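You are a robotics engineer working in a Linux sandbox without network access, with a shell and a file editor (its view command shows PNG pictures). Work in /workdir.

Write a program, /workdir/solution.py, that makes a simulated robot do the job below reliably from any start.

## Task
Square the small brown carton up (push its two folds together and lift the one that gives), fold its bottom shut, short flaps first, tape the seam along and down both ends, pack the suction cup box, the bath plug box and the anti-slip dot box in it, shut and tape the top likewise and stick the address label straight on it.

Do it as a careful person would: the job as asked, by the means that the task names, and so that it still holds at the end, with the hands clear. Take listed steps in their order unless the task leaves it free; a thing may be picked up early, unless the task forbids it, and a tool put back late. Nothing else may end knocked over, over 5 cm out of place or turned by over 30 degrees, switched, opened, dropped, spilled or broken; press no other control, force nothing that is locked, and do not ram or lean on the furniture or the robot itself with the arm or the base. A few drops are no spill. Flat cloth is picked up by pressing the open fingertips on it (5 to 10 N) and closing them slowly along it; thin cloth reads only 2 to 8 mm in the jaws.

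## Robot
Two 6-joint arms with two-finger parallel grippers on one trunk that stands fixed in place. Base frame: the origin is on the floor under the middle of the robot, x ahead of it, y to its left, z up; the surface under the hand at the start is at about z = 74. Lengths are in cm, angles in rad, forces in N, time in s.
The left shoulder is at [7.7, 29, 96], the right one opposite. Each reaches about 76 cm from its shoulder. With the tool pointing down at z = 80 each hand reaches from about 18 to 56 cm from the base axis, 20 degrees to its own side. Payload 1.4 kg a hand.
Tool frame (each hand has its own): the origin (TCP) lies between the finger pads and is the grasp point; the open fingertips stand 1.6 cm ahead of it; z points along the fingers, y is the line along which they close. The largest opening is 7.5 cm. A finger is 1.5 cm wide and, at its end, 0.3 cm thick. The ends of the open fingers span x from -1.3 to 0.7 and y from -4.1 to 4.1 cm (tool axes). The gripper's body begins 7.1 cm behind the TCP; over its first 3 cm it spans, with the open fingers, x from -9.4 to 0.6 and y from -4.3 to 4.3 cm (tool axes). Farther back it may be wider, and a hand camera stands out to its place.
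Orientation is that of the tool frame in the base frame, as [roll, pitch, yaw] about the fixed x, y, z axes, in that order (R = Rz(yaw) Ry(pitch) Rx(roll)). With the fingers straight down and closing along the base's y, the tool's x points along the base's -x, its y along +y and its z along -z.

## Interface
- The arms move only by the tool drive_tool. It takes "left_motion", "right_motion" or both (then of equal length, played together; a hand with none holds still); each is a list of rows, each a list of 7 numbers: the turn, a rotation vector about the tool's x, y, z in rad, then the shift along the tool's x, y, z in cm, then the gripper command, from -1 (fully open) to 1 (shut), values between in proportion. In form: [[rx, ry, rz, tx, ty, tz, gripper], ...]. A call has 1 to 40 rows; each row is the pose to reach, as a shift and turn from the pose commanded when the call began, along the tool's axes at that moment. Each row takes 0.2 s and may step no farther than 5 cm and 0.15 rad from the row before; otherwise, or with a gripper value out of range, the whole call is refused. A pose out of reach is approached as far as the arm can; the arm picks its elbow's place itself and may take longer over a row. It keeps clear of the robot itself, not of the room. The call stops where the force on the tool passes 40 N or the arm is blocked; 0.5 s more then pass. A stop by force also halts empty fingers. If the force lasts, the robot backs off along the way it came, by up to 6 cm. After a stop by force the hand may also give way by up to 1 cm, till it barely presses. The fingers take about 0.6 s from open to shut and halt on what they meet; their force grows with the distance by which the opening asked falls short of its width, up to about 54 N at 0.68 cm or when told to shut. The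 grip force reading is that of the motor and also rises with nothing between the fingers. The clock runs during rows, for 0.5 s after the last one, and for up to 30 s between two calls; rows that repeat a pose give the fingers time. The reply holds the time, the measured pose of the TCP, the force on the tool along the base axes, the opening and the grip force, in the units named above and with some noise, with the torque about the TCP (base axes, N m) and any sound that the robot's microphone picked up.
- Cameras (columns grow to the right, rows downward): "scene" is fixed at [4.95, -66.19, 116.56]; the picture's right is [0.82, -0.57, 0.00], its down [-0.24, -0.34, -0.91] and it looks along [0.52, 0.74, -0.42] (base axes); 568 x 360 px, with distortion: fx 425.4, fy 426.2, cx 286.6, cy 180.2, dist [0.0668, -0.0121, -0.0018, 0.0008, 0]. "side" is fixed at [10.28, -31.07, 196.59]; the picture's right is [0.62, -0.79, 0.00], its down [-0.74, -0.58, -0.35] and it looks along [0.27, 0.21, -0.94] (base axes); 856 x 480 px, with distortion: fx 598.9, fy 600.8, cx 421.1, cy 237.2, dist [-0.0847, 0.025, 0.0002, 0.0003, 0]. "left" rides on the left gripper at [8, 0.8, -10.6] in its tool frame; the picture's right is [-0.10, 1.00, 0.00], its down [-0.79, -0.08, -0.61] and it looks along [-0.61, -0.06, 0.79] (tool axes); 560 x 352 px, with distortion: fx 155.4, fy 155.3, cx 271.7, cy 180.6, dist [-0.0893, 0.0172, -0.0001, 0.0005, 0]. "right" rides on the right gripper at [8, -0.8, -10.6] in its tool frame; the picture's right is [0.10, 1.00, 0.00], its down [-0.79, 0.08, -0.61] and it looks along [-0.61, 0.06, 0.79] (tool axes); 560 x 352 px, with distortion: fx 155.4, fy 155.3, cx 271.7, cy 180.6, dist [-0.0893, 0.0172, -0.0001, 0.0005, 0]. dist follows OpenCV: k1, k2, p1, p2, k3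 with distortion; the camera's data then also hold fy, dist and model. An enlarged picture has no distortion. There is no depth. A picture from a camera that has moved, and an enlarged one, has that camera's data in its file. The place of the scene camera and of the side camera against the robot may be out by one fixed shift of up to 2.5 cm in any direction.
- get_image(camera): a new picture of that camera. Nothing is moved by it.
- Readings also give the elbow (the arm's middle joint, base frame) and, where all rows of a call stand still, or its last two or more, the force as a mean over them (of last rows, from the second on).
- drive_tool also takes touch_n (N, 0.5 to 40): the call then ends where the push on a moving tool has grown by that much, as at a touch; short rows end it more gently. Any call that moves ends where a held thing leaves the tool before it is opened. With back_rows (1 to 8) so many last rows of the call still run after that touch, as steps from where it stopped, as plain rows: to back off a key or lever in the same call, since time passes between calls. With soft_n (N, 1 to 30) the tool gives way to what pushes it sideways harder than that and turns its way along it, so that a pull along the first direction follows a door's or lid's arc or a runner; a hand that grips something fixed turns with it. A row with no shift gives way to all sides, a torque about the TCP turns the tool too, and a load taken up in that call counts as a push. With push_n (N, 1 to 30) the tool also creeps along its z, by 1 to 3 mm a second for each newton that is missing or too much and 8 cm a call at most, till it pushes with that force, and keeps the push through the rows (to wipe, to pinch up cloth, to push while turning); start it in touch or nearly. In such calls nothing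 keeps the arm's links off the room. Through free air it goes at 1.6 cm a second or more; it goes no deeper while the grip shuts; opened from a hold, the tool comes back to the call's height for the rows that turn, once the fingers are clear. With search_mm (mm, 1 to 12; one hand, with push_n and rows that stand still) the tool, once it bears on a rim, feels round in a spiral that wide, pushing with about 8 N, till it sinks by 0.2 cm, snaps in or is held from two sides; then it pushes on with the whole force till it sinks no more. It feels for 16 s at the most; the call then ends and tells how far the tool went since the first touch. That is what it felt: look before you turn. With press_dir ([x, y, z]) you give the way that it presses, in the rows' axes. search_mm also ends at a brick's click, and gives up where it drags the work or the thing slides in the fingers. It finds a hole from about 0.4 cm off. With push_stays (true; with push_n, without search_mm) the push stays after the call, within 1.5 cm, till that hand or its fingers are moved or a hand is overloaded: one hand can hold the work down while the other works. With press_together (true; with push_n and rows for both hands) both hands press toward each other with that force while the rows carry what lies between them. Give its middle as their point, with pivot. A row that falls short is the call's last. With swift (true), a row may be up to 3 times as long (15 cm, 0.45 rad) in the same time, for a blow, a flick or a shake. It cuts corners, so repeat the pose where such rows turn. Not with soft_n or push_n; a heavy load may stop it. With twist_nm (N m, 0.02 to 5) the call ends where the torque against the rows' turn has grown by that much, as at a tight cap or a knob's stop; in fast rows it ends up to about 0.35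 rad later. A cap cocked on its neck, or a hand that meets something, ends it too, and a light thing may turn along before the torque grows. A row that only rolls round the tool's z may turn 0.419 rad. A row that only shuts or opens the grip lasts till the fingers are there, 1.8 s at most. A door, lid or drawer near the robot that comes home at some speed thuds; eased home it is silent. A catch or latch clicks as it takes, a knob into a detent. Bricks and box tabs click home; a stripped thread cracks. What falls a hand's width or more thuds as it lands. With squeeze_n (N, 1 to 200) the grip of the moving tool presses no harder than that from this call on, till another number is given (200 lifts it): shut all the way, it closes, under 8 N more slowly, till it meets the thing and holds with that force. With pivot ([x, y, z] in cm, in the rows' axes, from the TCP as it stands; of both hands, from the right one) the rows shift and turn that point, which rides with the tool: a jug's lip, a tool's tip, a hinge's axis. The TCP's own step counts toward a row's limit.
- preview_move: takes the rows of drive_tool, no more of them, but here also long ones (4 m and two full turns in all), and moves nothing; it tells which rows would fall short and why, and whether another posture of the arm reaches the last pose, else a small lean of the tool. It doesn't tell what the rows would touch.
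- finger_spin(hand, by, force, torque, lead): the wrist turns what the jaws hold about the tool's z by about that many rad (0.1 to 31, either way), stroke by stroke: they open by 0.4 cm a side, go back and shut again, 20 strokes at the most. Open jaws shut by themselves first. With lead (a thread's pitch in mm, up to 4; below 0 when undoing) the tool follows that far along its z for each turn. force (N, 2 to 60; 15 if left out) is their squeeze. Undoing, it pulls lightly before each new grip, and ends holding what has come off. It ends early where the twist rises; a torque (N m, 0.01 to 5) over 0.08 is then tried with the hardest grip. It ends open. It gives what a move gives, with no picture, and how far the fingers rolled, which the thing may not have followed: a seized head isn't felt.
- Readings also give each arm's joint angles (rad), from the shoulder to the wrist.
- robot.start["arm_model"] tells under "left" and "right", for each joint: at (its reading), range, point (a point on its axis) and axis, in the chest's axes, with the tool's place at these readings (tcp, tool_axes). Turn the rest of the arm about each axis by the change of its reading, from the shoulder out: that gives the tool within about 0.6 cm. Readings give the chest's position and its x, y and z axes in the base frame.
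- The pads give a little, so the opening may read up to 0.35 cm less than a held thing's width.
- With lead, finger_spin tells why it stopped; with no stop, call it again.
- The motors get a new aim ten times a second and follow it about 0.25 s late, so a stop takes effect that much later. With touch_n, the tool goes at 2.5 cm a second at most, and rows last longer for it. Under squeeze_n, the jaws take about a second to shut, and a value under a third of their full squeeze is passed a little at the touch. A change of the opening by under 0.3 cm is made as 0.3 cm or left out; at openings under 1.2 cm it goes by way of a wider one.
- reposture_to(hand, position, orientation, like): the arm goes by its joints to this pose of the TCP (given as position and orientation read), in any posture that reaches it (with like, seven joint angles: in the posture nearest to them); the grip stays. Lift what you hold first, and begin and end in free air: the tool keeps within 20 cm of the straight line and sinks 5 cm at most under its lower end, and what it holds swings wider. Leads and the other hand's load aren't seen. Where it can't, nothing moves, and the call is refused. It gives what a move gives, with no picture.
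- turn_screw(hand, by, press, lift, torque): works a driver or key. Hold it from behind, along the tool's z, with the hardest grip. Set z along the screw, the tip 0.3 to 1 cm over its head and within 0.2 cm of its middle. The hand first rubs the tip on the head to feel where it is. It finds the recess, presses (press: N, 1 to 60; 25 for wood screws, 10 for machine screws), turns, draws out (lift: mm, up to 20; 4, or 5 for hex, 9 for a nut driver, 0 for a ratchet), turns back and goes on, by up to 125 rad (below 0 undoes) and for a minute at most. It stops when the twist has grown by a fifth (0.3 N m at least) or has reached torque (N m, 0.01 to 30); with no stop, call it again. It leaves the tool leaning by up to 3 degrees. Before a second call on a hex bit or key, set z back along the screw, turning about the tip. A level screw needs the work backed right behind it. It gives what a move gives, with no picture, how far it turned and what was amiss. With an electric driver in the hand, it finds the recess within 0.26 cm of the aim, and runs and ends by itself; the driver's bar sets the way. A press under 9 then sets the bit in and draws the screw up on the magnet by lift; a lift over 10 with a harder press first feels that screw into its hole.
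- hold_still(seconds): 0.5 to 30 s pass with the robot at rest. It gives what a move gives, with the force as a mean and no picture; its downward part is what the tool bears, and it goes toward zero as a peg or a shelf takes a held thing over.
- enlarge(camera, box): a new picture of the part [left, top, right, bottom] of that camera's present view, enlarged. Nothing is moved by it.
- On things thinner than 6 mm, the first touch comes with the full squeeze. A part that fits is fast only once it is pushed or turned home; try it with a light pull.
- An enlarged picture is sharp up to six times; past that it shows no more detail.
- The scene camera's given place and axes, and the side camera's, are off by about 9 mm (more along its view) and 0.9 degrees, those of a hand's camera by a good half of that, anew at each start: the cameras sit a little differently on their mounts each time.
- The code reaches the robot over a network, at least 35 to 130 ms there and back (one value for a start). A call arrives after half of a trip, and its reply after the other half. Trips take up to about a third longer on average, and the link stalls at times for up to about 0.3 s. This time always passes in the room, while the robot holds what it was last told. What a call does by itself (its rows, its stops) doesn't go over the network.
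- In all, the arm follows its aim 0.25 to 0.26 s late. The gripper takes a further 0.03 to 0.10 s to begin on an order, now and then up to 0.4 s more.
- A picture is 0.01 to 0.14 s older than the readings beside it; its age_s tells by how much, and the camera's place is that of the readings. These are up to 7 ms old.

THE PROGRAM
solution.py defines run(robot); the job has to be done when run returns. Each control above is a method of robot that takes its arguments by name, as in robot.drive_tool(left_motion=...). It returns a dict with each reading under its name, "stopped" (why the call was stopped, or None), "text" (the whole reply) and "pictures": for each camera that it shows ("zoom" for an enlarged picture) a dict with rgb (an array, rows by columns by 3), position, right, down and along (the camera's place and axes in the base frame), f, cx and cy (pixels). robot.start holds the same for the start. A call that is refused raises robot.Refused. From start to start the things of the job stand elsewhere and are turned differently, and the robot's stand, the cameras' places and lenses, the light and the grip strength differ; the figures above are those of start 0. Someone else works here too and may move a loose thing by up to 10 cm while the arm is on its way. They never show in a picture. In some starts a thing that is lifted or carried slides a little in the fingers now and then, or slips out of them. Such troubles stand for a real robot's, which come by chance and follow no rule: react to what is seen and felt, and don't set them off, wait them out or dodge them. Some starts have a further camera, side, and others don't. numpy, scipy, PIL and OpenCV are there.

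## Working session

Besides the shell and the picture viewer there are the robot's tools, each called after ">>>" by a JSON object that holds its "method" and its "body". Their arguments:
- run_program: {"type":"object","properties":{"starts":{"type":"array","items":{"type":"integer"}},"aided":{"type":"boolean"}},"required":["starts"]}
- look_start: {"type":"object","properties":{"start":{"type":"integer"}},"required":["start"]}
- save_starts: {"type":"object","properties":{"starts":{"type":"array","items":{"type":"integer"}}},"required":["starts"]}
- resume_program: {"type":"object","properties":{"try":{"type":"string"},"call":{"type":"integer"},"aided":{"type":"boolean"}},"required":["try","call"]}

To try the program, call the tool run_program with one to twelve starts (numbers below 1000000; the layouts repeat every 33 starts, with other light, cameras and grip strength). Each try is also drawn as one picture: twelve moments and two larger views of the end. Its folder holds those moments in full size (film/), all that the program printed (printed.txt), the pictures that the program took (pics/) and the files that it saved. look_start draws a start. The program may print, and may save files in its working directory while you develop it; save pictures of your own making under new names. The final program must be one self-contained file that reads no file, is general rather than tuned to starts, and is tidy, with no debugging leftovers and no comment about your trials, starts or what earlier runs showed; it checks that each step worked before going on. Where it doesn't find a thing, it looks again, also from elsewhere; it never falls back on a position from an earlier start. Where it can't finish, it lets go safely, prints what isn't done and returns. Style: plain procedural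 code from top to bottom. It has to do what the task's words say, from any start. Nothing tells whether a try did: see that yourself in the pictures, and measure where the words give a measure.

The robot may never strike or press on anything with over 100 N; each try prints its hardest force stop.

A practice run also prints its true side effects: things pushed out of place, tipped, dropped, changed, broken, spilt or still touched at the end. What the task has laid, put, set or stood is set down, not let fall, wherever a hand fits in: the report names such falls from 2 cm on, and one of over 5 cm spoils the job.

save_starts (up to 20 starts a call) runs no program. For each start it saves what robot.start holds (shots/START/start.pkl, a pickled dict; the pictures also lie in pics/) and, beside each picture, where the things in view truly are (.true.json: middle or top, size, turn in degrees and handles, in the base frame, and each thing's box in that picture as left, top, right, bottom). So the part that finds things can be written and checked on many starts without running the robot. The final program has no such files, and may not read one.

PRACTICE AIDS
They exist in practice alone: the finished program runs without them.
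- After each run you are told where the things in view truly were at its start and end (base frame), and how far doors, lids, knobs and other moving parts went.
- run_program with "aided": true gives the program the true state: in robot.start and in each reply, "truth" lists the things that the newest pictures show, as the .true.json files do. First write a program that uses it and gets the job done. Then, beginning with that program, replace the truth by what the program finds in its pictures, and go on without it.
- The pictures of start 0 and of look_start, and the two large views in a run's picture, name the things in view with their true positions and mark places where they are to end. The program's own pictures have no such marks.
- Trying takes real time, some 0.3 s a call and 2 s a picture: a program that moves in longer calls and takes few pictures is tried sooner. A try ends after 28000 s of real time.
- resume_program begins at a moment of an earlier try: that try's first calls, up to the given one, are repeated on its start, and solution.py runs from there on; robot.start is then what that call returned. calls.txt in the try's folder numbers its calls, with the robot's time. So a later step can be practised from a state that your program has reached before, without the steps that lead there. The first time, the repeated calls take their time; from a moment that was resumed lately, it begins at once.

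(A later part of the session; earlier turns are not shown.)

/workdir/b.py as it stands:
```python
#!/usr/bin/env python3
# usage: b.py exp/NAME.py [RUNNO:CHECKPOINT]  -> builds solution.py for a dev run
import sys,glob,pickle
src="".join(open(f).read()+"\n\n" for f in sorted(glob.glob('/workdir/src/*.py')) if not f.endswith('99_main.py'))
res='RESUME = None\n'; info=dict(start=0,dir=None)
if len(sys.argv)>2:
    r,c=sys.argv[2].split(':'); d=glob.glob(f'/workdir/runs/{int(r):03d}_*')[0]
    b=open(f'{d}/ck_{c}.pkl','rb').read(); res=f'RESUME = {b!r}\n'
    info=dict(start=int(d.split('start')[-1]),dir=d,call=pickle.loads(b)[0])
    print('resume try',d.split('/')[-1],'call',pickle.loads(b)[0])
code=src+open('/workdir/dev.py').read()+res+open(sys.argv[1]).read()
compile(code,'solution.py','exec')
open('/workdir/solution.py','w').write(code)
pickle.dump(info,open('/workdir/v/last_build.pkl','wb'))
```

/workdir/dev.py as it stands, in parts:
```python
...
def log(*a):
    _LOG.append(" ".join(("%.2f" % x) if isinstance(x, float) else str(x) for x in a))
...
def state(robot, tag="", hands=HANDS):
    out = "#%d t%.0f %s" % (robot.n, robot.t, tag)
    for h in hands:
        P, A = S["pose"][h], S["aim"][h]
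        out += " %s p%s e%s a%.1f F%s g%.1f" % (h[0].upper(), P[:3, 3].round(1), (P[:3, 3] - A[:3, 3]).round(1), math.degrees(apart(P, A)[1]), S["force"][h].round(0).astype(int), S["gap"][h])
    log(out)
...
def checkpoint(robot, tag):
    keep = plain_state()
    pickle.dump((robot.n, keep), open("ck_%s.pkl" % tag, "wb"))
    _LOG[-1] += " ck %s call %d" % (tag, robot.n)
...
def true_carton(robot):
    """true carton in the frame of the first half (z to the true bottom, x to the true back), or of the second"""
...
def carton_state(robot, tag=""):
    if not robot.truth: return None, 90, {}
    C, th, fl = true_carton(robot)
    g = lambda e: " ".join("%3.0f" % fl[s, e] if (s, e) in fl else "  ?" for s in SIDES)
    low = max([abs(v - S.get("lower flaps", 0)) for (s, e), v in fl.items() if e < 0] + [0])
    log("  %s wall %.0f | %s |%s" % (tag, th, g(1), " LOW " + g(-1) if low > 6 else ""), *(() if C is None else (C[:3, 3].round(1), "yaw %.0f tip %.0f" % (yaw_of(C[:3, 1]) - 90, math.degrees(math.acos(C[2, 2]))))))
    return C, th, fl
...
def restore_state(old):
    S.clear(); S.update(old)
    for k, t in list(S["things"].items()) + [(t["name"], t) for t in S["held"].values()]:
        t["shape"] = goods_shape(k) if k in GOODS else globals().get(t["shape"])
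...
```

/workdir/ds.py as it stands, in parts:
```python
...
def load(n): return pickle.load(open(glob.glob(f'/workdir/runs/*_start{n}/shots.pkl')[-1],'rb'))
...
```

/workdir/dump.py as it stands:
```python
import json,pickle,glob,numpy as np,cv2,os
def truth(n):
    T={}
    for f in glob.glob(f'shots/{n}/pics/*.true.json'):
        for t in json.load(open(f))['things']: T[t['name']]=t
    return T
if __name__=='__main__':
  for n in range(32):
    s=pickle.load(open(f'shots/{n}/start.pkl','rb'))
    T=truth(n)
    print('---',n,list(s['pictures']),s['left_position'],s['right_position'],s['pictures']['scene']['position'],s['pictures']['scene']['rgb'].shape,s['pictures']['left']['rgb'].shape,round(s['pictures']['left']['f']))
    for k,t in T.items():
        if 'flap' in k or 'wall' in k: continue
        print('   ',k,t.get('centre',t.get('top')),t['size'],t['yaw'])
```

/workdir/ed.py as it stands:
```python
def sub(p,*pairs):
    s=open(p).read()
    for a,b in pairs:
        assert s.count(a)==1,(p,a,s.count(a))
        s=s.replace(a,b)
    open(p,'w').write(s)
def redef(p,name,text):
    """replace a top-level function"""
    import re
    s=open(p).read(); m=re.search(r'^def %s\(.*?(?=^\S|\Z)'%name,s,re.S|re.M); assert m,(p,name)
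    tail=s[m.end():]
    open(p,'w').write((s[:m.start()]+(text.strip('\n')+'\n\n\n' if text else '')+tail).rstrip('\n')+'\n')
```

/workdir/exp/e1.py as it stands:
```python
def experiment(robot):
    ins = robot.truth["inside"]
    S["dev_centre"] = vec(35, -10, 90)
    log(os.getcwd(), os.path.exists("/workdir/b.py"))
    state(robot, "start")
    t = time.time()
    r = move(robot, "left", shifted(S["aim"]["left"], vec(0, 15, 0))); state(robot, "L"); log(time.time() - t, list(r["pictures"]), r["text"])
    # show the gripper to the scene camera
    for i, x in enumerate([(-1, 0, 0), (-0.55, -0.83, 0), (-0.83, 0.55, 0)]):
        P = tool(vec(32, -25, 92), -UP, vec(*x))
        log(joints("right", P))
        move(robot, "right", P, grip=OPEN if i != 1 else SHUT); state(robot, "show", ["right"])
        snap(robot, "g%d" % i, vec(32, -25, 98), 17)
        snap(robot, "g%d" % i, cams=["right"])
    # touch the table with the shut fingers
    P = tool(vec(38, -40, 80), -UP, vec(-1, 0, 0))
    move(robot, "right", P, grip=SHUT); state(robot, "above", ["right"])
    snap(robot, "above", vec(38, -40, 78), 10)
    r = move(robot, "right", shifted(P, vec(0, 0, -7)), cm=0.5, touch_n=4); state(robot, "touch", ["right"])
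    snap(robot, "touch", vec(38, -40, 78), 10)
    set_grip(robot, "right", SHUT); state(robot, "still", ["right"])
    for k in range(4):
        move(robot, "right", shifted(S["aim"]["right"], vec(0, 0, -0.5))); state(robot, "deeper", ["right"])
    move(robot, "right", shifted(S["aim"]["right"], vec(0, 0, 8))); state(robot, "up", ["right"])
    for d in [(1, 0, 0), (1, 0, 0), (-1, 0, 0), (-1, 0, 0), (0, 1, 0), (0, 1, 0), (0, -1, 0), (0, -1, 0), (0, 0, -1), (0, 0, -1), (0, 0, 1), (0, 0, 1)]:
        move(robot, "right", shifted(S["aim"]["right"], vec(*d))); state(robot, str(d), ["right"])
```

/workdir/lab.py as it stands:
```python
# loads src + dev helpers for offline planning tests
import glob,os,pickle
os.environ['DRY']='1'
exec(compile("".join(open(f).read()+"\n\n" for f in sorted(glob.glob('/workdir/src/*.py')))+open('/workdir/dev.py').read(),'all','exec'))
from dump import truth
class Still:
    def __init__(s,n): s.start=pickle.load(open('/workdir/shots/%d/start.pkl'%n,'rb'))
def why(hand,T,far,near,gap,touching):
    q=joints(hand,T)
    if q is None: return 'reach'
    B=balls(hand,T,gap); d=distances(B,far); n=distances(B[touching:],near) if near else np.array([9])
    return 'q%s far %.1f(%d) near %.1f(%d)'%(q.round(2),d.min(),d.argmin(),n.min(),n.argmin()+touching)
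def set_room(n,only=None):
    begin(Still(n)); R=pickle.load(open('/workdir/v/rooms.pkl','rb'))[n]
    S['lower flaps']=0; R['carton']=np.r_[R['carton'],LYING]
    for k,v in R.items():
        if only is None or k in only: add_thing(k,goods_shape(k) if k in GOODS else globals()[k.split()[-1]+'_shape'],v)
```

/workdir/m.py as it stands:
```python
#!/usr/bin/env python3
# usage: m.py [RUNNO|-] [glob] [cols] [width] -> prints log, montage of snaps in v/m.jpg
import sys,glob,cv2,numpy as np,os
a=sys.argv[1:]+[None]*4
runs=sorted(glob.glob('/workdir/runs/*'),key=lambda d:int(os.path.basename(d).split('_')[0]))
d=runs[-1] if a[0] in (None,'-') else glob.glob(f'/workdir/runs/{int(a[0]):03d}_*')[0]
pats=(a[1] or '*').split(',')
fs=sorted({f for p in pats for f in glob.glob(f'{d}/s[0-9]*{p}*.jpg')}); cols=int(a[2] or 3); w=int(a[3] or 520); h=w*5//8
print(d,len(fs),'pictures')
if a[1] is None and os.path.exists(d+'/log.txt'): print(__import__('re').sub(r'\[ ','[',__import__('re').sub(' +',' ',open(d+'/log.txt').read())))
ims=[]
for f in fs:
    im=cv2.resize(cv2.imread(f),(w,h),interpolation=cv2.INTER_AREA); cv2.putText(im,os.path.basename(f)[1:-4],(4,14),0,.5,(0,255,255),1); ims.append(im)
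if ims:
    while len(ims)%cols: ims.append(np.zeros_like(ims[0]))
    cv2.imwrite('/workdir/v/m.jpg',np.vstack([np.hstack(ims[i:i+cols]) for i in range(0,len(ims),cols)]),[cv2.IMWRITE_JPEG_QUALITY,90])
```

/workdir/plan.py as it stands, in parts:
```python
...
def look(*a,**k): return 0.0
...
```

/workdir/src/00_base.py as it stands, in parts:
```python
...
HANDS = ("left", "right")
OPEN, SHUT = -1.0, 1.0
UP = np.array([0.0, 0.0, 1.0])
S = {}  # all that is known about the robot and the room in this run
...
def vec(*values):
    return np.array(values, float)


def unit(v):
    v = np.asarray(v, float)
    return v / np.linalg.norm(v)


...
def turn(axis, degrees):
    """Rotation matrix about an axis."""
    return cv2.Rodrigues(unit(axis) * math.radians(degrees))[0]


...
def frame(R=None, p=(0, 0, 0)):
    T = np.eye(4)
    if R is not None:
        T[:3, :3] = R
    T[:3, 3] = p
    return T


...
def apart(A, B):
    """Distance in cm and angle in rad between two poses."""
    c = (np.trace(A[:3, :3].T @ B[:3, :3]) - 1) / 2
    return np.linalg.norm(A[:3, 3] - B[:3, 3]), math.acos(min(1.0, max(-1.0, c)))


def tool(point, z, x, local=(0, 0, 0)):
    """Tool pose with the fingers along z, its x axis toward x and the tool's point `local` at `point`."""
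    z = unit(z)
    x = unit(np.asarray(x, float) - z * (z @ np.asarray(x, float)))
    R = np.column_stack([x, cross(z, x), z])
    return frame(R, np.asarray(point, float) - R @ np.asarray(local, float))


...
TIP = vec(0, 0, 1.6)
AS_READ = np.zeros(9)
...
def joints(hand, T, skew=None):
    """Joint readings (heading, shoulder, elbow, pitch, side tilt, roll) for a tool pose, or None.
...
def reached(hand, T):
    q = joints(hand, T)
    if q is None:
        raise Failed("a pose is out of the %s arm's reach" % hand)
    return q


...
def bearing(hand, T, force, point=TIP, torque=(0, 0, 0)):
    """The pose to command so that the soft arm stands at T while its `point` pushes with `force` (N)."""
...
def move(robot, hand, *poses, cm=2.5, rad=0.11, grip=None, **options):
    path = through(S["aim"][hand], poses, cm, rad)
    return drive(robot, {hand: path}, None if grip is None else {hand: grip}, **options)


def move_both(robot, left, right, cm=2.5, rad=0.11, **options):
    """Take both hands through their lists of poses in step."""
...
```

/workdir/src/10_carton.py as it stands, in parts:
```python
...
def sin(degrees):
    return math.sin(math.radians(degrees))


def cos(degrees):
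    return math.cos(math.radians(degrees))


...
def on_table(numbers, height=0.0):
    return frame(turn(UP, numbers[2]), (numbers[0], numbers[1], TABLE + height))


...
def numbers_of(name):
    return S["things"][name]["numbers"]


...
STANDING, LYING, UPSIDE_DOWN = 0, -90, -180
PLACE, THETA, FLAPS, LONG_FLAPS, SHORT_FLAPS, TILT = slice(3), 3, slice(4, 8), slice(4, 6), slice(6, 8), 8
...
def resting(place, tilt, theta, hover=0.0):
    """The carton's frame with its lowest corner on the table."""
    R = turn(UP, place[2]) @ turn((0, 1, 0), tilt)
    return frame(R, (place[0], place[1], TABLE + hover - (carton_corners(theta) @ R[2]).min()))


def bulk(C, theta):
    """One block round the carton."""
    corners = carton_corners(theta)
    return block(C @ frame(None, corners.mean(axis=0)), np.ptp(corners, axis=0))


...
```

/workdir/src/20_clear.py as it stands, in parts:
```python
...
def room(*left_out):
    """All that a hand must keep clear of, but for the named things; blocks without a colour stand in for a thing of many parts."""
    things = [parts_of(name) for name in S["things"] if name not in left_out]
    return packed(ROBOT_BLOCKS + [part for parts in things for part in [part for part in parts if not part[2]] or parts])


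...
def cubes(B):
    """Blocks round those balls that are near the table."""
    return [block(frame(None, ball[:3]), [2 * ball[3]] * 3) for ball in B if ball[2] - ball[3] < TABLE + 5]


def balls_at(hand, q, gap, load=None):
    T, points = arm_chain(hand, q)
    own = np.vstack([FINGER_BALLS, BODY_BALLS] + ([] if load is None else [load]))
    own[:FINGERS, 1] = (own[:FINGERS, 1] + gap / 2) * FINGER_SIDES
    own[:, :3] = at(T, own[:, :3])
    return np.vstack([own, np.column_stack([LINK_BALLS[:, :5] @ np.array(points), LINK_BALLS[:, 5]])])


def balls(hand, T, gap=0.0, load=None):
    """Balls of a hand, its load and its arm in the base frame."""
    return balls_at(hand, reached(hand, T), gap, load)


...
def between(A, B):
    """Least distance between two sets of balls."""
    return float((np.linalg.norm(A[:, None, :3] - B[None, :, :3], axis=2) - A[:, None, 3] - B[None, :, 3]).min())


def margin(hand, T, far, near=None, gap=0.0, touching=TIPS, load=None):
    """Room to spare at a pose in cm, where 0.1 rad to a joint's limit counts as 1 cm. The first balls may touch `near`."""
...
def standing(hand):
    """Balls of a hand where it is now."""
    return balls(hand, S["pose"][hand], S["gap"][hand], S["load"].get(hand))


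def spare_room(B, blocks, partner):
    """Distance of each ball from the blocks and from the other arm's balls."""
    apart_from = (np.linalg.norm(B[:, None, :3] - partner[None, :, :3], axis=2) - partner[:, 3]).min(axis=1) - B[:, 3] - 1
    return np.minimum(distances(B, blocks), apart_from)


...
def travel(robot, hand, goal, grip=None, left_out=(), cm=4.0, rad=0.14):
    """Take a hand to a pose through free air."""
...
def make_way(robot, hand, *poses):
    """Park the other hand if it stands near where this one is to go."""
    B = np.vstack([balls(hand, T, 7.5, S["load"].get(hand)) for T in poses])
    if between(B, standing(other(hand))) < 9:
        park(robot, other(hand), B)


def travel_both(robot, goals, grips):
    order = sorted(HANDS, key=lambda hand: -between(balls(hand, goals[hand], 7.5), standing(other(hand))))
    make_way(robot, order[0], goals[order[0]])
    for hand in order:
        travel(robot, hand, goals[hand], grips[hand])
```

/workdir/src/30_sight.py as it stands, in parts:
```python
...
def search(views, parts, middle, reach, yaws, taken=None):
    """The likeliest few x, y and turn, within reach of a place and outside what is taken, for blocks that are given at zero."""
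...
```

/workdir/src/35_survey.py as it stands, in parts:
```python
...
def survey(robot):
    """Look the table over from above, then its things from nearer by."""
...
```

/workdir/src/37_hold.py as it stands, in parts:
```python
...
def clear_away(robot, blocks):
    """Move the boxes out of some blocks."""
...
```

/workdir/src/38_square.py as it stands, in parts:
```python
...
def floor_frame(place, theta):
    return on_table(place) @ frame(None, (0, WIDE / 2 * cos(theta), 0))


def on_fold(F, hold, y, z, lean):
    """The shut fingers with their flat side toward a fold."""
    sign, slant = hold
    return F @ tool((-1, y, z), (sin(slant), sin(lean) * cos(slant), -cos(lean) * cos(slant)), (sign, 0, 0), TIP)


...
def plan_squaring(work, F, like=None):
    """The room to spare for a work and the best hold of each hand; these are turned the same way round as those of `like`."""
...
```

```bash
cd /workdir && cat > exp/pop.py <<'EOF'
def drag(robot, place):
    here, far, best = numbers_of("carton")[PLACE].copy(), room("carton"), (-99,)
    for hand, x, y, roll, lean in product(HANDS, (0, -4, 4), (0, -6, 6), range(0, 360, 30), (0, 20, -20)):
        G = frame(turn(UP, roll), (x, y, 1.2)) @ tool((0, 0, 0), (sin(lean), 0, -cos(lean)), (1, 0, 0), TIP)
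        liking = -math.hypot(x, y) / 10 - abs(lean) / 60
        if liking + 1 > best[0]:
            spare = min(1, *[margin(hand, on_table(here + (place - here) * t, 1) @ G, far, None, 7.5) for t in (0, 0.5, 1)])
            if spare + liking > best[0]: best = spare + liking, hand, G
    _, hand, G = best
    log("drag", here.round(), place.round(), best[:2], G[:3, 3].round(1))
    make_way(robot, hand, on_table(here) @ G, on_table(place) @ G)
    travel(robot, hand, on_table(here, 4) @ G, OPEN)
    pull = unit(np.r_[(place - here)[:2], 1e-6]) * 3
    move(robot, hand, on_table(here) @ G, bearing(hand, on_table(here) @ G, -UP * 8), cm=1.2)
    state(robot, "pressed", [hand])
    move(robot, hand, *[bearing(hand, on_table(here + (place - here) * t) @ G, pull - UP * 8) for t in np.linspace(0, 1, 6)], cm=1.2, rad=0.06)
    state(robot, "dragged", [hand])
    move(robot, hand, on_table(place, 4) @ G)
    carton_state(robot, "dragged")
    look(robot, "carton")

def experiment(robot):
    if not S.get("step"):
        survey(robot); S["step"] = 1; checkpoint(robot, "s1")
    place = vec(44, -12, 10)
    clear_away(robot, [bulk(resting(place, LYING, 2), 2)] + cubes(balls("left", on_fold(floor_frame(place, 2), (-1, 0), 13, 0, -35))))
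    drag(robot, vec(42, -17, -10))
    drag(robot, place)
    checkpoint(robot, "s2")
    F = floor_frame(numbers_of("carton"), 2)
    holds = plan_squaring("lift", F)[1]
    travel_both(robot, {"left": on_fold(F, holds["left"], 13, 5, -35), "right": on_fold(F, holds["right"], -28, 5, 0)}, dict.fromkeys(HANDS, SHUT))
    for a, b, lift in ((-35, 0, 4), (-35, 0, 1.8), (-22, 0, 1.8), (-22, -12, 1.8), (-35, -12, 1.8), (-22, 20, 1.8), (-35, 20, 1.8), (-35, 30, 1.8), (-22, 20, 4), (-22, -12, 4), (-22, 0, 4)):
        look(robot, "carton", free=())
        F = floor_frame(numbers_of("carton"), 2)
        def key(force, z):
            return (bearing("left", on_fold(F, holds["left"], 11.4, 0, a), -F[:3, 1] * force - UP * 3),
                    bearing("right", on_fold(F, holds["right"], -26.7, z, b), F[:3, 1] * force - UP * (force * z / 37 - 0.5 if z else 2)))
        move_both(robot, [on_fold(F, holds["left"], 13, z, a) for z in (1, -0.6)], [on_fold(F, holds["right"], -28, z, b) for z in (1, -0.5)], cm=1.5)
        move_both(robot, *zip(key(3, 0), key(6, 0), key(8, 0)), cm=0.8)
        out = []
        for force in (8, 11, 14, 17, 20, 23):
            move_both(robot, *zip(key(force, lift)), cm=0.8)
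            C, th, _ = true_carton(robot)
            out.append("%d:%.0f/%.1f" % (force, th, C[2, 3] - 74.6))
            if th > 5: break
        log((a, b, lift), *out)
        move_both(robot, *zip(key(6, 0), key(0, 0)), cm=1.2)
        move_both(robot, [on_fold(F, holds["left"], 13, 1, a)], [on_fold(F, holds["right"], -28, 1, b)], cm=1.5)
EOF
./b.py exp/pop.py; cat > l.py <<'EOF'
#!/usr/bin/env python3
# usage: l.py [RUNNO|-] [regex] [start] -> logs of all tries of a run
import sys,glob,os,re
a=sys.argv[1:]+[None]*3
n=max(int(os.path.basename(d).split('_')[0]) for d in glob.glob('/workdir/runs/*')) if a[0] in (None,'-') else int(a[0])
for d in sorted(glob.glob(f'/workdir/runs/{n:03d}_start{a[2] or "*"}'),key=lambda d:int(d.split('start')[-1])):
    print('==',os.path.basename(d),'layout',int(d.split('start')[-1])%33)
    f=d+'/log.txt' if os.path.exists(d+'/log.txt') else d+'/printed.txt'
    for l in open(f):
        if not a[1] or re.search(a[1],l): print(re.sub(r'\[ ','[',re.sub(' +',' ',l)).strip()[:230])
EOF
chmod +x l.py
python - <<'EOF'
from ed import *
sub('/workdir/b.py',("d=glob.glob(f'/workdir/runs/{int(r):03d}_*')[0]","r,*s=r.split('/'); d=glob.glob(f'/workdir/runs/{int(r):03d}_start{s[0] if s else \"*\"}')[0]"))
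sub('/workdir/m.py',("glob.glob(f'/workdir/runs/{int(a[0]):03d}_*')[0]","glob.glob('/workdir/runs/%03d_start%s'%(int(a[0].split('/')[0]),(a[0].split('/')+['*'])[1]))[0]"))
EOF
tail -n 16 v/plan_all.txt | cut -c1-200
```

```text
20 STOP pack the anti-slip dot box t352 cpu 263 pinch 2 pass 3 gun 1
 !! FAILED pack the anti-slip dot box the anti-slip dot box is out of reach
21 OK t611 cpu 30 pinch 2 pass 6 gun 2
22 OK t617 cpu 35 pinch 2 pass 6 gun 2
23 STOP square the carton up t6 cpu 33 pinch 0 pass 0 gun 0
 !! FAILED square the carton up the carton's folds are out of reach
24 OK t632 cpu 36 pinch 2 pass 7 gun 2
25 OK t613 cpu 36 pinch 2 pass 5 gun 2
26 OK t641 cpu 36 pinch 2 pass 6 gun 2
27 OK t630 cpu 35 pinch 2 pass 6 gun 2
28 STOP stick the label on t634 cpu 64 pinch 2 pass 7 gun 2
 !! FAILED stick the label on the left hand finds no free way
29 STOP square the carton up t6 cpu 44 pinch 0 pass 0 gun 0
 !! FAILED square the carton up the carton's folds are out of reach
30 OK t643 cpu 30 pinch 2 pass 7 gun 2
31 OK t641 cpu 35 pinch 2 pass 6 gun 2
```

>>> {"method": "run_program", "body": {"starts": [99,105,103], "aided": true}}

```text
start 99: the program ran to its end; ended at 292 s after 197 calls; force stops 0; side effects: order carton is still touched; order carton left is still touched; picture: runs/061_start99/film.png
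truly, at the start (base frame, cm): suction cup box middle [30.2, 14.2, 75.8], turned -61.0 degrees; small brown carton inside top [39.8, -7.0, 81.8], turned -87.0 degrees; bath plug box middle [47.3, 17.1, 75.5], turned 116.0 degrees; anti-slip dot box middle [32.8, 26.1, 75.3], turned 164.0 degrees; address label middle [60.8, 14.3, 81.5], turned -78.0 degrees; small brown carton front bottom flap middle [35.4, -7.3, 74.2], turned to 0.0 degrees (shut 90.0, open 0.0); small brown carton left bottom flap middle [35.6, -3.7, 74.8], turned to 0.0 degrees (shut 90.0, open 0.0); small brown carton back bottom flap middle [36.1, -22.2, 75.1], turned to 0.0 degrees (shut 90.0, open 0.0); small brown carton left wall middle [44.1, -3.3, 74.8], turned to 2.0 degrees (shut 90.0, open 0.0); small brown carton right bottom flap middle [36.6, -25.7, 74.4], turned to -0.0 degrees (shut 90.0, open 0.0); small brown carton back wall middle [44.9, -21.8, 75.1], turned to 178.0 degrees (shut 90.0, open 0.0); small brown carton right wall middle [45.1, -25.3, 74.4], turned to 2.0 degrees (shut 90.0, open 0.0); small brown carton left top flap middle [52.6, -2.9, 74.8], turned to 0.0 degrees (shut 90.0, open 0.0); small brown carton front top flap middle [53.1, -6.4, 74.2], turned to 0.0 degrees (shut 90.0, open 0.0); small brown carton back top flap middle [53.8, -21.4, 75.1], turned to 0.0 degrees (shut 90.0, open 0.0); small brown carton right top flap middle [53.6, -24.9, 74.4], turned to -0.0 degrees (shut 90.0, open 0.0)
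truly, at the end (base frame, cm): suction cup box middle [26.2, 18.5, 75.8], turned -76.0 degrees; small brown carton inside top [32.3, 2.8, 82.4], turned -63.0 degrees; bath plug box middle [56.3, 25.1, 75.5], turned 120.0 degrees; anti-slip dot box middle [32.8, 26.1, 75.3], turned 164.0 degrees; address label middle [60.8, 14.3, 81.5], turned -78.0 degrees; small brown carton left wall middle [34.6, 8.2, 75.5], turned to 2.1 degrees (shut 90.0, open 0.0); small brown carton right wall middle [44.6, -11.3, 74.2], turned to 2.1 degrees (shut 90.0, open 0.0); small brown carton left bottom flap middle [27.0, 4.3, 75.5], turned to -0.0 degrees (shut 90.0, open 0.0); small brown carton left top flap middle [42.1, 12.1, 75.5], turned to -0.0 degrees (shut 90.0, open 0.0); small brown carton right bottom flap middle [37.1, -15.2, 74.2], turned to 0.2 degrees (shut 90.0, open 0.0); small brown carton back wall middle [43.0, -8.2, 75.0], turned to 177.9 degrees (shut 90.0, open 0.0); small brown carton front bottom flap middle [28.3, 1.1, 74.7], turned to 0.2 degrees (shut 90.0, open 0.0); small brown carton front top flap middle [44.1, 9.2, 74.8], turned to 0.4 degrees (shut 90.0, open 0.0); small brown carton back bottom flap middle [35.1, -12.3, 75.0], turned to -0.0 degrees (shut 90.0, open 0.0); small brown carton back top flap middle [50.9, -4.1, 75.0], turned to -0.2 degrees (shut 90.0, open 0.0); leaflet middle [69.0, -14.7, 87.3], turned -87.0 degrees
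truly, parts that move: small brown carton front bottom flap turns from 90 (shut) to 0 (open) degrees: 0 at the start, 0 to 0.2 on the way, 0.2 at the end; small brown carton left bottom flap turns from 90 (shut) to 0 (open) degrees: 0 at the start, 0 to 0 on the way, -0 at the end; small brown carton back bottom flap turns from 90 (shut) to 0 (open) degrees: 0 at the start, 0 to 0 on the way, -0 at the end; small brown carton left wall turns from 90 (shut) to 0 (open) degrees: 2 at the start, 2 to 14.7 on the way, 2.1 at the end; small brown carton right bottom flap turns from 90 (shut) to 0 (open) degrees: -0 at the start, -0 to 0.2 on the way, 0.2 at the end; small brown carton back wall turns from 90 (shut) to 0 (open) degrees: 178 at the start, 165.3 to 178 on the way, 177.9 at the end; small brown carton right wall turns from 90 (shut) to 0 (open) degrees: 2 at the start, 2 to 14.7 on the way, 2.1 at the end; small brown carton left top flap turns from 90 (shut) to 0 (open) degrees: 0 at the start, 0 to 0 on the way, -0 at the end

start 105: the program ran to its end; ended at 284 s after 187 calls; force stops 0; side effects: none; picture: runs/061_start105/film.png
truly, at the start (base frame, cm): suction cup box middle [27.3, 21.3, 75.8], turned -141.0 degrees; small brown carton inside top [40.8, -1.4, 81.8], turned -83.0 degrees; bath plug box middle [32.0, 32.1, 75.5], turned 3.0 degrees; anti-slip dot box middle [45.2, 37.6, 75.3], turned 112.0 degrees; address label middle [55.5, 21.9, 81.5], turned -83.0 degrees; small brown carton left bottom flap middle [36.4, 1.6, 74.8], turned to 0.0 degrees (shut 90.0, open 0.0); small brown carton front bottom flap middle [36.4, -1.9, 74.2], turned to 0.0 degrees (shut 90.0, open 0.0); small brown carton back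 bottom flap middle [38.1, -16.8, 75.1], turned to 0.0 degrees (shut 90.0, open 0.0); small brown carton left wall middle [44.8, 2.6, 74.8], turned to 2.0 degrees (shut 90.0, open 0.0); small brown carton right bottom flap middle [38.9, -20.2, 74.4], turned to -0.0 degrees (shut 90.0, open 0.0); small brown carton back wall middle [46.9, -15.8, 75.1], turned to 178.0 degrees (shut 90.0, open 0.0); small brown carton left top flap middle [53.3, 3.6, 74.8], turned to 0.0 degrees (shut 90.0, open 0.0); small brown carton right wall middle [47.3, -19.3, 74.4], turned to 2.0 degrees (shut 90.0, open 0.0); small brown carton front top flap middle [54.0, 0.1, 74.2], turned to 0.0 degrees (shut 90.0, open 0.0); small brown carton back top flap middle [55.7, -14.8, 75.1], turned to 0.0 degrees (shut 90.0, open 0.0); label feeder middle [58.8, 22.3, 77.7], turned -83.0 degrees
truly, at the end (base frame, cm): small brown carton middle [40.6, -4.4, 74.2], turned -81.0 degrees; suction cup box middle [27.3, 21.3, 75.8], turned -141.0 degrees; small brown carton inside top [36.2, -5.1, 81.8], turned -81.0 degrees; bath plug box middle [32.0, 32.1, 75.5], turned 3.0 degrees; anti-slip dot box middle [45.2, 37.6, 75.3], turned 112.0 degrees; address label middle [55.5, 21.9, 81.5], turned -83.0 degrees; small brown carton right wall middle [43.3, -22.7, 74.4], turned to 2.0 degrees (shut 90.0, open 0.0); small brown carton left wall middle [40.1, -0.9, 74.8], turned to 2.0 degrees (shut 90.0, open 0.0); small brown carton right bottom flap middle [34.9, -24.0, 74.4], turned to -0.0 degrees (shut 90.0, open 0.0); small brown carton left bottom flap middle [31.7, -2.2, 74.8], turned to -0.0 degrees (shut 90.0, open 0.0); small brown carton back wall middle [42.8, -19.2, 75.1], turned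 to 178.0 degrees (shut 90.0, open 0.0); blue tape gun middle [49.6, -43.5, 76.9], turned 15.0 degrees; small brown carton right top flap middle [51.7, -21.4, 74.4], turned to -0.0 degrees (shut 90.0, open 0.0); small brown carton left top flap middle [48.5, 0.3, 74.8], turned to -0.0 degrees (shut 90.0, open 0.0); small brown carton back bottom flap middle [34.0, -20.5, 75.1], turned to -0.0 degrees (shut 90.0, open 0.0); small brown carton front bottom flap middle [31.8, -5.7, 74.2], turned to 0.1 degrees (shut 90.0, open 0.0)
truly, parts that move: small brown carton left bottom flap turns from 90 (shut) to 0 (open) degrees: 0 at the start, 0 to 0 on the way, -0 at the end; small brown carton front bottom flap turns from 90 (shut) to 0 (open) degrees: 0 at the start, 0 to 0.1 on the way, 0.1 at the end; small brown carton back bottom flap turns from 90 (shut) to 0 (open) degrees: 0 at the start, 0 to 0 on the way, -0 at the end; small brown carton left wall turns from 90 (shut) to 0 (open) degrees: 2 at the start, 2 to 17.1 on the way, 2 at the end; small brown carton right bottom flap turns from 90 (shut) to 0 (open) degrees: -0 at the start, -0 to -0 on the way, -0 at the end; small brown carton back wall turns from 90 (shut) to 0 (open) degrees: 178 at the start, 162.9 to 178 on the way, 178 at the end; small brown carton left top flap turns from 90 (shut) to 0 (open) degrees: 0 at the start, 0 to 0 on the way, -0 at the end; small brown carton right wall turns from 90 (shut) to 0 (open) degrees: 2 at the start, 2 to 17.1 on the way, 2 at the end

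start 103: the program ran to its end; ended at 93 s after 39 calls; force stops 0; side effects: none; picture: runs/061_start103/film.png
truly, at the start (base frame, cm): suction cup box middle [38.0, 22.9, 75.8], turned 35.0 degrees; small brown carton inside top [42.9, -4.2, 81.8], turned -99.0 degrees; bath plug box middle [54.8, 29.9, 75.5], turned -126.0 degrees; anti-slip dot box middle [34.6, 39.7, 75.3], turned 34.0 degrees; address label middle [67.3, 22.6, 81.5], turned -103.0 degrees; small brown carton back bottom flap middle [36.2, -18.3, 75.1], turned to 0.0 degrees (shut 90.0, open 0.0); small brown carton front bottom flap middle [38.5, -3.5, 74.2], turned to 0.0 degrees (shut 90.0, open 0.0); small brown carton left bottom flap middle [39.4, -0.1, 74.8], turned to 0.0 degrees (shut 90.0, open 0.0); small brown carton right bottom flap middle [36.0, -21.8, 74.4], turned to -0.0 degrees (shut 90.0, open 0.0); small brown carton back wall middle [45.0, -19.7, 75.1], turned to 178.0 degrees (shut 90.0, open 0.0); small brown carton left wall middle [47.8, -1.4, 74.8], turned to 2.0 degrees (shut 90.0, open 0.0); small brown carton right wall middle [44.4, -23.2, 74.4], turned to 2.0 degrees (shut 90.0, open 0.0); small brown carton back top flap middle [53.7, -21.0, 75.1], turned to 0.0 degrees (shut 90.0, open 0.0); small brown carton front top flap middle [56.1, -6.2, 74.2], turned to 0.0 degrees (shut 90.0, open 0.0); small brown carton left top flap middle [56.2, -2.7, 74.8], turned to 0.0 degrees (shut 90.0, open 0.0); small brown carton right top flap middle [52.8, -24.4, 74.4], turned to -0.0 degrees (shut 90.0, open 0.0)
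truly, at the end (base frame, cm): small brown carton middle [44.7, -5.5, 74.2], turned -96.0 degrees; suction cup box middle [38.0, 22.9, 75.8], turned 35.0 degrees; small brown carton inside top [40.2, -5.1, 81.8], turned -96.0 degrees; bath plug box middle [54.8, 29.9, 75.5], turned -126.0 degrees; anti-slip dot box middle [34.6, 39.7, 75.3], turned 34.0 degrees; address label middle [67.3, 22.6, 81.5], turned -103.0 degrees; small brown carton right wall middle [42.8, -24.0, 74.4], turned to 2.0 degrees (shut 90.0, open 0.0); small brown carton right bottom flap middle [34.4, -23.1, 74.4], turned to -0.0 degrees (shut 90.0, open 0.0); small brown carton back wall middle [43.2, -20.5, 75.1], turned to 178.0 degrees (shut 90.0, open 0.0); small brown carton right top flap middle [51.3, -24.8, 74.4], turned to -0.0 degrees (shut 90.0, open 0.0); small brown carton back bottom flap middle [34.3, -19.6, 75.1], turned to 0.0 degrees (shut 90.0, open 0.0); small brown carton back top flap middle [52.0, -21.3, 75.1], turned to 0.0 degrees (shut 90.0, open 0.0); blue tape gun middle [58.7, -40.7, 76.9], turned -1.0 degrees; small brown carton front bottom flap middle [35.8, -4.7, 74.2], turned to 0.0 degrees (shut 90.0, open 0.0); small brown carton front top flap middle [53.5, -6.4, 74.2], turned to 0.0 degrees (shut 90.0, open 0.0); label feeder middle [70.5, 21.9, 77.7], turned -103.0 degrees
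truly, parts that move: small brown carton back bottom flap turns from 90 (shut) to 0 (open) degrees: 0 at the start, 0 to 0 on the way, 0 at the end; small brown carton front bottom flap turns from 90 (shut) to 0 (open) degrees: 0 at the start, 0 to 0 on the way, 0 at the end; small brown carton left bottom flap turns from 90 (shut) to 0 (open) degrees: 0 at the start, 0 to 0 on the way, 0 at the end; small brown carton right bottom flap turns from 90 (shut) to 0 (open) degrees: -0 at the start, -0 to -0 on the way, -0 at the end; small brown carton back wall turns from 90 (shut) to 0 (open) degrees: 178 at the start, 178 to 178 on the way, 178 at the end; small brown carton left wall turns from 90 (shut) to 0 (open) degrees: 2 at the start, 2 to 2 on the way, 2 at the end; small brown carton right wall turns from 90 (shut) to 0 (open) degrees: 2 at the start, 2 to 2 on the way, 2 at the end; small brown carton back top flap turns from 90 (shut) to 0 (open) degrees: 0 at the start, 0 to 0 on the way, 0 at the end
```

```bash
cd /workdir && ./l.py - '^(?!#23)' | cut -c1-170
```

```text
== 061_start99 layout 0
! shift bath plug box left spare 1.8 bonus -0.2 [47. 17. 115.] [56. 26. 120.]
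#34 t82 gripped L p[47.4 17.5 76.7] e[0.1 0. 0. ] a0.3 F[-2 1 1] g5.4
drag [45. -14. 3.] [42. -17. -10.] (1.0, 'right') [0. 0. 2.8]
#45 t100 pressed R p[44.3 -14.2 77. ] e[1. 0.8 2.3] a3.3 F[0 0 10] g7.5
#46 t102 dragged R p[43. -16.8 77.2] e[3.9 2.3 2.5] a9.8 F[6 4 11] g7.5
dragged wall 2 | 0 0 ? -0 | [43.2 -15.7 74.6] yaw 1 tip 90
#51 see carton [43.1 -15.4] [1. 2. 0. -0. 0. 1. -90.] err [-0.1 0.3] [0 0 0 0 0 1] s96 n291 d0.07
drag [43. -15. 1.] [44. -12. 10.] (1.0, 'right') [0. 0. 2.8]
#53 t108 pressed R p[42.7 -15.4 77. ] e[1.2 1. 2.1] a3.8 F[0 -1 10] g7.5
#54 t110 dragged R p[44.1 -12.3 77. ] e[0.9 -0.7 1.9] a1.7 F[-4 -6 10] g7.5
dragged wall 2 | 0 0 0 ? | [44.4 -13.2 74.6] yaw 3 tip 90
#59 see carton [44.3 -12.9] [3. 2. 0. -0. -0. 1. -90.] err [-0.1 0.3] [0 0 0 0 0 0] s95 n293 d0.07 ck s2 call 59
(-35, 0, 4) 8:2/1.7 11:2/1.7 14:2/1.7 17:2/1.7 20:2/1.7 23:15/1.7
#79 see carton [44.6 -11.4] [8. 2. -0. 0. -3. -0. -90.] err [-0.1 0.2] [0 0 0 0 -3 0] s91 n284 d0.07
(-35, 0, 1.8) 8:2/0.6 11:2/0.6 14:2/0.5 17:5/0.4
#91 see carton [44. -10.] [11. 2. -0. 0. -4. -1. -90.] err [-0.1 0.2] [0 0 0 0 -4 -1] s91 n273 d0.08
(-22, 0, 1.8) 8:2/0.5 11:2/0.6 14:2/0.5 17:2/0.5 20:2/0.5 23:2/0.5
#105 see carton [42.9 -8.9] [11. 2. -0. 1. -5. -1. -90.] err [-0.1 0.2] [0 0 0 1 -5 -1] s86 n286 d0.09
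(-22, -12, 1.8) 8:2/0.5 11:2/0.6 14:2/0.6 17:2/0.6 20:2/0.5 23:2/0.5
#119 see carton [41.9 -7.9] [11. 2. -1. 1. -6. -1. -90.] err [-0. 0.3] [0 0 -1 1 -6 -1] s84 n247 d0.13
(-35, -12, 1.8) 8:2/0.7 11:2/0.7 14:2/0.7 17:2/0.7 20:7/0.7
(-22, 20, 1.8) 8:2/0.5 11:2/0.5 14:2/0.5 17:2/0.5 20:2/0.4 23:2/0.4
(-35, 20, 1.8) 8:2/0.7 11:2/0.5 14:2/0.5 17:2/0.5 20:2/0.5 23:5/0.4
#160 see carton [42. -6.5] [17. 2. -1. 1. -5. -1. -90.] err [-0. 0.2] [0 0 -1 1 -5 -2] s91 n318 d0.08
(-35, 30, 1.8) 8:2/0.5 11:2/0.4 14:2/0.3 17:2/0.3 20:3/0.3 23:3/0.3
#174 see carton [41.3 -4.8] [20. 2. -1. 1. -6. -2. -90.] err [-0.1 0.4] [0 0 -1 1 -6 -2] s92 n300 d0.08
(-22, 20, 4) 8:5/1.5
#183 see carton [40.8 -3.7] [22. 2. -0. 1. -6. -1. -90.] err [0. 0.1] [0 0 0 1 -6 -1] s89 n316 d0.08
(-22, -12, 4) 8:7/1.6
#192 see carton [40.2 -2.5] [25. 3. -1. 2. -6. -2. -90.] err [-0.1 0.2] [1 0 -1 2 -6 -2] s79 n249 d0.12
(-22, 0, 4) 8:7/1.6
real time 590 s, calls 197, sim 292 s
== 061_start103 layout 4
drag [46. -12. -9.] [42. -17. -10.] (1.0, 'right') [0. 0. 2.8]
#25 t77 pressed R p[46.1 -12.5 76.9] e[1.2 0.9 2.6] a3.9 F[0 -1 14] g7.5
#26 t80 dragged R p[42.5 -16.7 77. ] e[3.5 2.4 2.5] a9.3 F[7 3 8] g7.5
dragged wall 2 | 0 0 0 -0 | [42.8 -15.8 74.6] yaw -10 tip 90
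#31 see carton [43. -15.7] [-10. 2. -0. 0. -0. 0. -90.] err [0.2 0.1] [0 0 0 0 0 0] s92 n303 d0.09
drag [43. -16. -10.] [44. -12. 10.] (1.0, 'right') [0. 0. 2.8]
#33 t86 pressed R p[42.7 -15.8 76.9] e[1. 0.8 2.1] a3.5 F[-1 0 11] g7.5
#34 t89 dragged R p[44.2 -12.2 77. ] e[0.7 -0.8 2. ] a1.6 F[-2 -4 8] g7.5
dragged wall 2 | 0 0 0 ? | [43.9 -13. 74.6] yaw -6 tip 90
#38 see carton [44.1 -13. ] [-6. 2. -3. 0. -0. 1. -90.] err [0.2 0. ] [0 0 -3 0 0 0] s96 n280 d0.09 ck s2 call 38
Traceback (most recent call last):
File "solution.py", line 2361, in run
experiment(robot)
~~~~~~~~~~^^^^^^^
File "solution.py", line 2536, in experiment
travel_both(robot, {"left": on_fold(F, holds["left"], 13, 5, -35), "right": on_fold(F, holds["right"], -28, 5, 0)}, dict.fromkeys(HANDS, SHUT))
~~~~~~~~~~~^^^^^^^^^^^^^^^^^^^^^^^^^^^^^^^^^^^^^^^^^^^^^^^^^^^^^^^^^^^^^^^^^^^^^^^^^^^^^^^^^^^^^^^^^^^^^^^^^^^^^^^^^^^^^^^^^^^^^^^^^^^^^^^^^^^^
File "solution.py", line 646, in travel_both
travel(robot, hand, goals[hand], grips[hand])
~~~~~~^^^^^^^^^^^^^^^^^^^^^^^^^^^^^^^^^^^^^^^
File "solution.py", line 618, in travel
way = route(hand, S["aim"][hand], goal, gap, room(*left_out))
File "solution.py", line 599, in route
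raise Failed("the %s hand finds no free way" % hand)
<run_path>.Failed: the left hand finds no free way

real time 167 s, calls 39, sim 93 s
== 061_start105 layout 6
drag [46. -8. 6.] [42. -17. -10.] (1.0, 'right') [0. 0. 2.8]
#25 t78 pressed R p[45.9 -8.2 76.7] e[1.2 1.1 2.4] a3.7 F[3 1 12] g7.5
#26 t81 dragged R p[42. -17.1 76.7] e[2.3 2.1 2. ] a7.0 F[4 4 6] g7.5
dragged wall 2 | 0 0 0 -0 | [42.4 -15.1 74.6] yaw 4 tip 90
#30 see carton [42.2 -14.7] [4. 2. -2. 0. -1. -1. -90.] err [-0.1 0.4] [0 0 -2 0 -1 -1] s94 n279 d0.10
drag [42. -15. 4.] [44. -12. 10.] (1.0, 'right') [0. 0. 2.8]
#32 t88 pressed R p[41.7 -14.9 76.6] e[1. 0.9 1.7] a3.4 F[1 0 8] g7.5
#33 t90 dragged R p[44. -12.2 76.7] e[0.1 -0.5 1.4] a0.5 F[-2 -3 8] g7.5
dragged wall 2 | 0 0 0 -0 | [43.7 -13.2 74.6] yaw 6 tip 90
#37 see carton [43.6 -12.8] [6. 2. -2. 0. -2. -0. -90.] err [-0.2 0.4] [0 0 -2 0 -2 0] s94 n296 d0.09 ck s2 call 37
(-35, 0, 4) 8:2/1.8 11:2/1.8 14:2/1.8 17:2/1.7 20:2/1.6 23:14/1.6
(-35, 0, 1.8) 8:2/0.7 11:2/0.7 14:2/0.6 17:2/0.6 20:6/0.5
(-22, 0, 1.8) 8:2/0.8 11:2/0.9 14:2/0.8 17:2/0.7 20:2/0.7 23:7/0.7
(-22, -12, 1.8) 8:2/0.8 11:2/0.9 14:2/0.8 17:2/0.8 20:2/0.8 23:8/0.8
(-35, -12, 1.8) 8:2/0.8 11:2/0.9 14:2/0.9 17:2/0.9 20:8/0.8
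(-22, 20, 1.8) 8:2/0.8 11:2/0.8 14:2/0.6 17:2/0.7 20:2/0.7 23:2/0.7
(-35, 20, 1.8) 8:2/0.8 11:2/0.8 14:2/0.7 17:2/0.6 20:2/0.6 23:2/0.5
(-35, 30, 1.8) 8:2/0.7 11:2/0.8 14:2/0.7 17:2/0.7 20:2/0.7 23:2/0.7
(-22, 20, 4) 8:2/1.9 11:2/1.8 14:2/1.8 17:2/1.8 20:2/1.8 23:2/1.7
(-22, -12, 4) 8:2/1.8 11:2/1.9 14:2/1.9 17:2/1.8 20:9/1.8
(-22, 0, 4) 8:2/1.9 11:4/2.0 14:17/2.0
real time 512 s, calls 187, sim 284 s
```

```bash
cd /workdir && export OMP_NUM_THREADS=1 && python - <<'EOF'
exec(open('lab.py').read())
for d,ns in (('060_start99',(60,63,64,65,98,99,100)),('060_start105',(39,41,42,136,137))):
    R={r[0]:r for r in pickle.load(open(f'runs/{d}/rec.pkl','rb'))}
    for n in ns:
        r=R[n]; aim=R[n+1][4]
        o=[]
        for h in HANDS:
            q=np.array(r[3][h+'_joint angles']); P=frame(Rotation.from_euler('xyz',r[3][h+'_orientation']).as_matrix(),r[3][h+'_position'])
            qa=joints(h,aim[h],AS_READ); qp=joints(h,P,AS_READ)
            o+=[h[0],np.round(r[3][h+'_ft_force']),'d%.1f a%.2f'%apart(P,aim[h]),(qa-qp).round(2)]
        print(n,*o)
T=truth(0)
for k,t in T.items():
    if 'carton' in k and ('wall' in k or 'left' in k or 'back' in k): print(k,t.get('size'))
n,old=pickle.load(open('runs/061_start103/ck_s2.pkl','rb')); restore_state(old)
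F=floor_frame(numbers_of('carton'),2); holds=plan_squaring('lift',F)[1]; G=on_fold(F,holds['left'],13,5,-35)
for T in (S['aim']['left'],G): print(why('left',T,room(),None,7.5,0), between(balls('left',T,7.5),standing('right')))
for k,t in S['things'].items(): print(k,t['numbers'].round(),t.get('share'))
EOF
```

```text
60 l [ 2. 17.  3.] d5.6 a0.25 [-0.07 -0.06  0.12 -0.24 -0.18 -0.02] r [  1. -19.   1.] d8.5 a0.27 [ 0.1   0.01 -0.01  0.04  0.26  0.09]
63 l [ 1. 25.  2.] d9.2 a0.38 [-0.12 -0.07  0.11 -0.29 -0.28 -0.05] r [  3. -27.   4.] d12.3 a0.41 [ 0.13  0.01 -0.01  0.04  0.41  0.12]
64 l [ 1. 27.  2.] d10.4 a0.42 [-0.13 -0.08  0.11 -0.32 -0.32 -0.06] r [  2. -30.   5.] d13.6 a0.46 [ 0.15  0.01 -0.01  0.05  0.46  0.13]
65 l [-0.  0.  0.] d0.3 a0.09 [ 0.   -0.06  0.12 -0.13 -0.02  0.03] r [ 0. -0.  0.] d0.4 a0.02 [ 0.01  0.01 -0.02  0.03 -0.01  0.01]
98 l [-2. 23.  0.] d7.6 a0.33 [-0.1  -0.07  0.1  -0.23 -0.24 -0.01] r [ -0. -26.   3.] d11.4 a0.34 [ 0.14  0.02 -0.02  0.02  0.34  0.1 ]
99 l [ 1. 27.  2.] d8.8 a0.37 [-0.11 -0.07  0.1  -0.25 -0.28 -0.02] r [  1. -30.   2.] d12.7 a0.39 [ 0.15  0.02 -0.02  0.02  0.39  0.11]
100 l [ 0.  0. -0.] d0.3 a0.09 [ 0.   -0.06  0.12 -0.12 -0.02  0.03] r [-0.  0.  1.] d0.4 a0.02 [ 0.01  0.01 -0.02  0.03 -0.01  0.01]
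39 l [-2. 19.  0.] d7.7 a0.30 [-0.07 -0.02  0.01 -0.16 -0.26 -0.12] r [  3. -21.   3.] d11.2 a0.36 [ 0.12  0.02 -0.03  0.04  0.36  0.09]
41 l [-4. 26.  0.] d10.1 a0.38 [-0.09 -0.03  0.   -0.19 -0.33 -0.14] r [  6. -27.   5.] d14.0 a0.46 [ 0.15  0.03 -0.02  0.05  0.46  0.11]
42 l [0. 1. 0.] d0.5 a0.07 [ 0.02 -0.02  0.04 -0.03 -0.03 -0.06] r [ 0. -0.  1.] d0.3 a0.03 [ 0.01  0.02 -0.03  0.04 -0.   -0.01]
136 l [-2. 25. -0.] d8.8 a0.32 [-0.08 -0.04  0.   -0.16 -0.27 -0.12] r [  3. -26.   6.] d11.7 a0.39 [ 0.14  0.04 -0.01  0.04  0.37  0.08]
137 l [-0. -0.  0.] d0.5 a0.07 [ 0.02 -0.02  0.03 -0.03 -0.03 -0.06] r [ 0. -0. -0.] d0.3 a0.03 [ 0.01  0.02 -0.03  0.03 -0.   -0.  ]
small brown carton left bottom flap None
small brown carton back bottom flap None
small brown carton left wall None
small brown carton back wall None
small brown carton right wall None
small brown carton left top flap None
small brown carton back top flap None
q[-0.02  0.07  2.33  0.03  0.03 -0.03] far 5.2(50) near 9.0(0) 27.666115021330096
q[-0.27  1.09  1.03  1.08 -0.59 -0.18] far 2.2(50) near 9.0(0) 12.458740154931338
carton [ 44. -13.  -6.   2.  -3.   0.  -0.   1. -90.] 0.9571428571428572
leaflet [76. -8.  2.] 0.20807276861853324
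table [57. -7.  3.] None
walls [57. -7.  3.] None
paper [ 68. -60.   3.] 0.9172749391727494
gun [ 63. -40. 359.] 0.7939001848428835
feeder [ 68.  23. -13.] 0.8517964071856288
suction cup box [38. 23. 35.] 0.6727272727272727
bath plug box [55. 30. 55.] 0.6324110671936759
anti-slip dot box [35. 40. 35.] 0.7211538461538461
roll [66. 49.  6.] 0.9358974358974359
other roll [75. 38. -0.] 0.8115183246073299
```

```bash
cd /workdir && export OMP_NUM_THREADS=1 && python - <<'EOF'
exec(open('lab.py').read())
n,old=pickle.load(open('runs/061_start103/ck_s2.pkl','rb')); restore_state(old)
F=floor_frame(numbers_of('carton'),2); holds=plan_squaring('lift',F)[1]; G=on_fold(F,holds['left'],13,5,-35)
S['pose']['right']=S['aim']['right']=on_fold(F,holds['right'],-28,5,0)
a,b=reached('left',S['aim']['left']),reached('left',G)
for t in np.linspace(0,1,11):
    B=balls_at('left',a+(b-a)*t,7.5); d=spare_room(B,room(),standing('right')); o=np.argsort(d)[:3]; print(round(t,1),o,d[o])
print(len(B),B[48:52])
EOF
```

```text
0.0 [50  3  1] [ 5.21  9.55 10.14]
0.1 [50  3  1] [5.03 8.97 9.53]
0.2 [50  3  2] [4.69 8.79 9.04]
0.3 [50  2  0] [4.22 7.8  7.93]
0.4 [50  2  0] [3.63 6.65 7.33]
0.5 [50  2  0] [3.08 6.18 6.86]
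0.6 [50  2  0] [2.64 6.56 6.8 ]
0.7 [50  2  0] [2.32 5.52 5.67]
0.8 [50  2  0] [2.14 4.53 4.61]
0.9 [50  2  0] [2.11 3.6  3.62]
1.0 [50  0  2] [2.24 2.72 2.77]
51 [[ 52.01  17.09 100.96   4.  ]
 [ 23.23  25.12 105.59   4.2 ]
 [ 18.72  26.38 103.15   4.2 ]]
```

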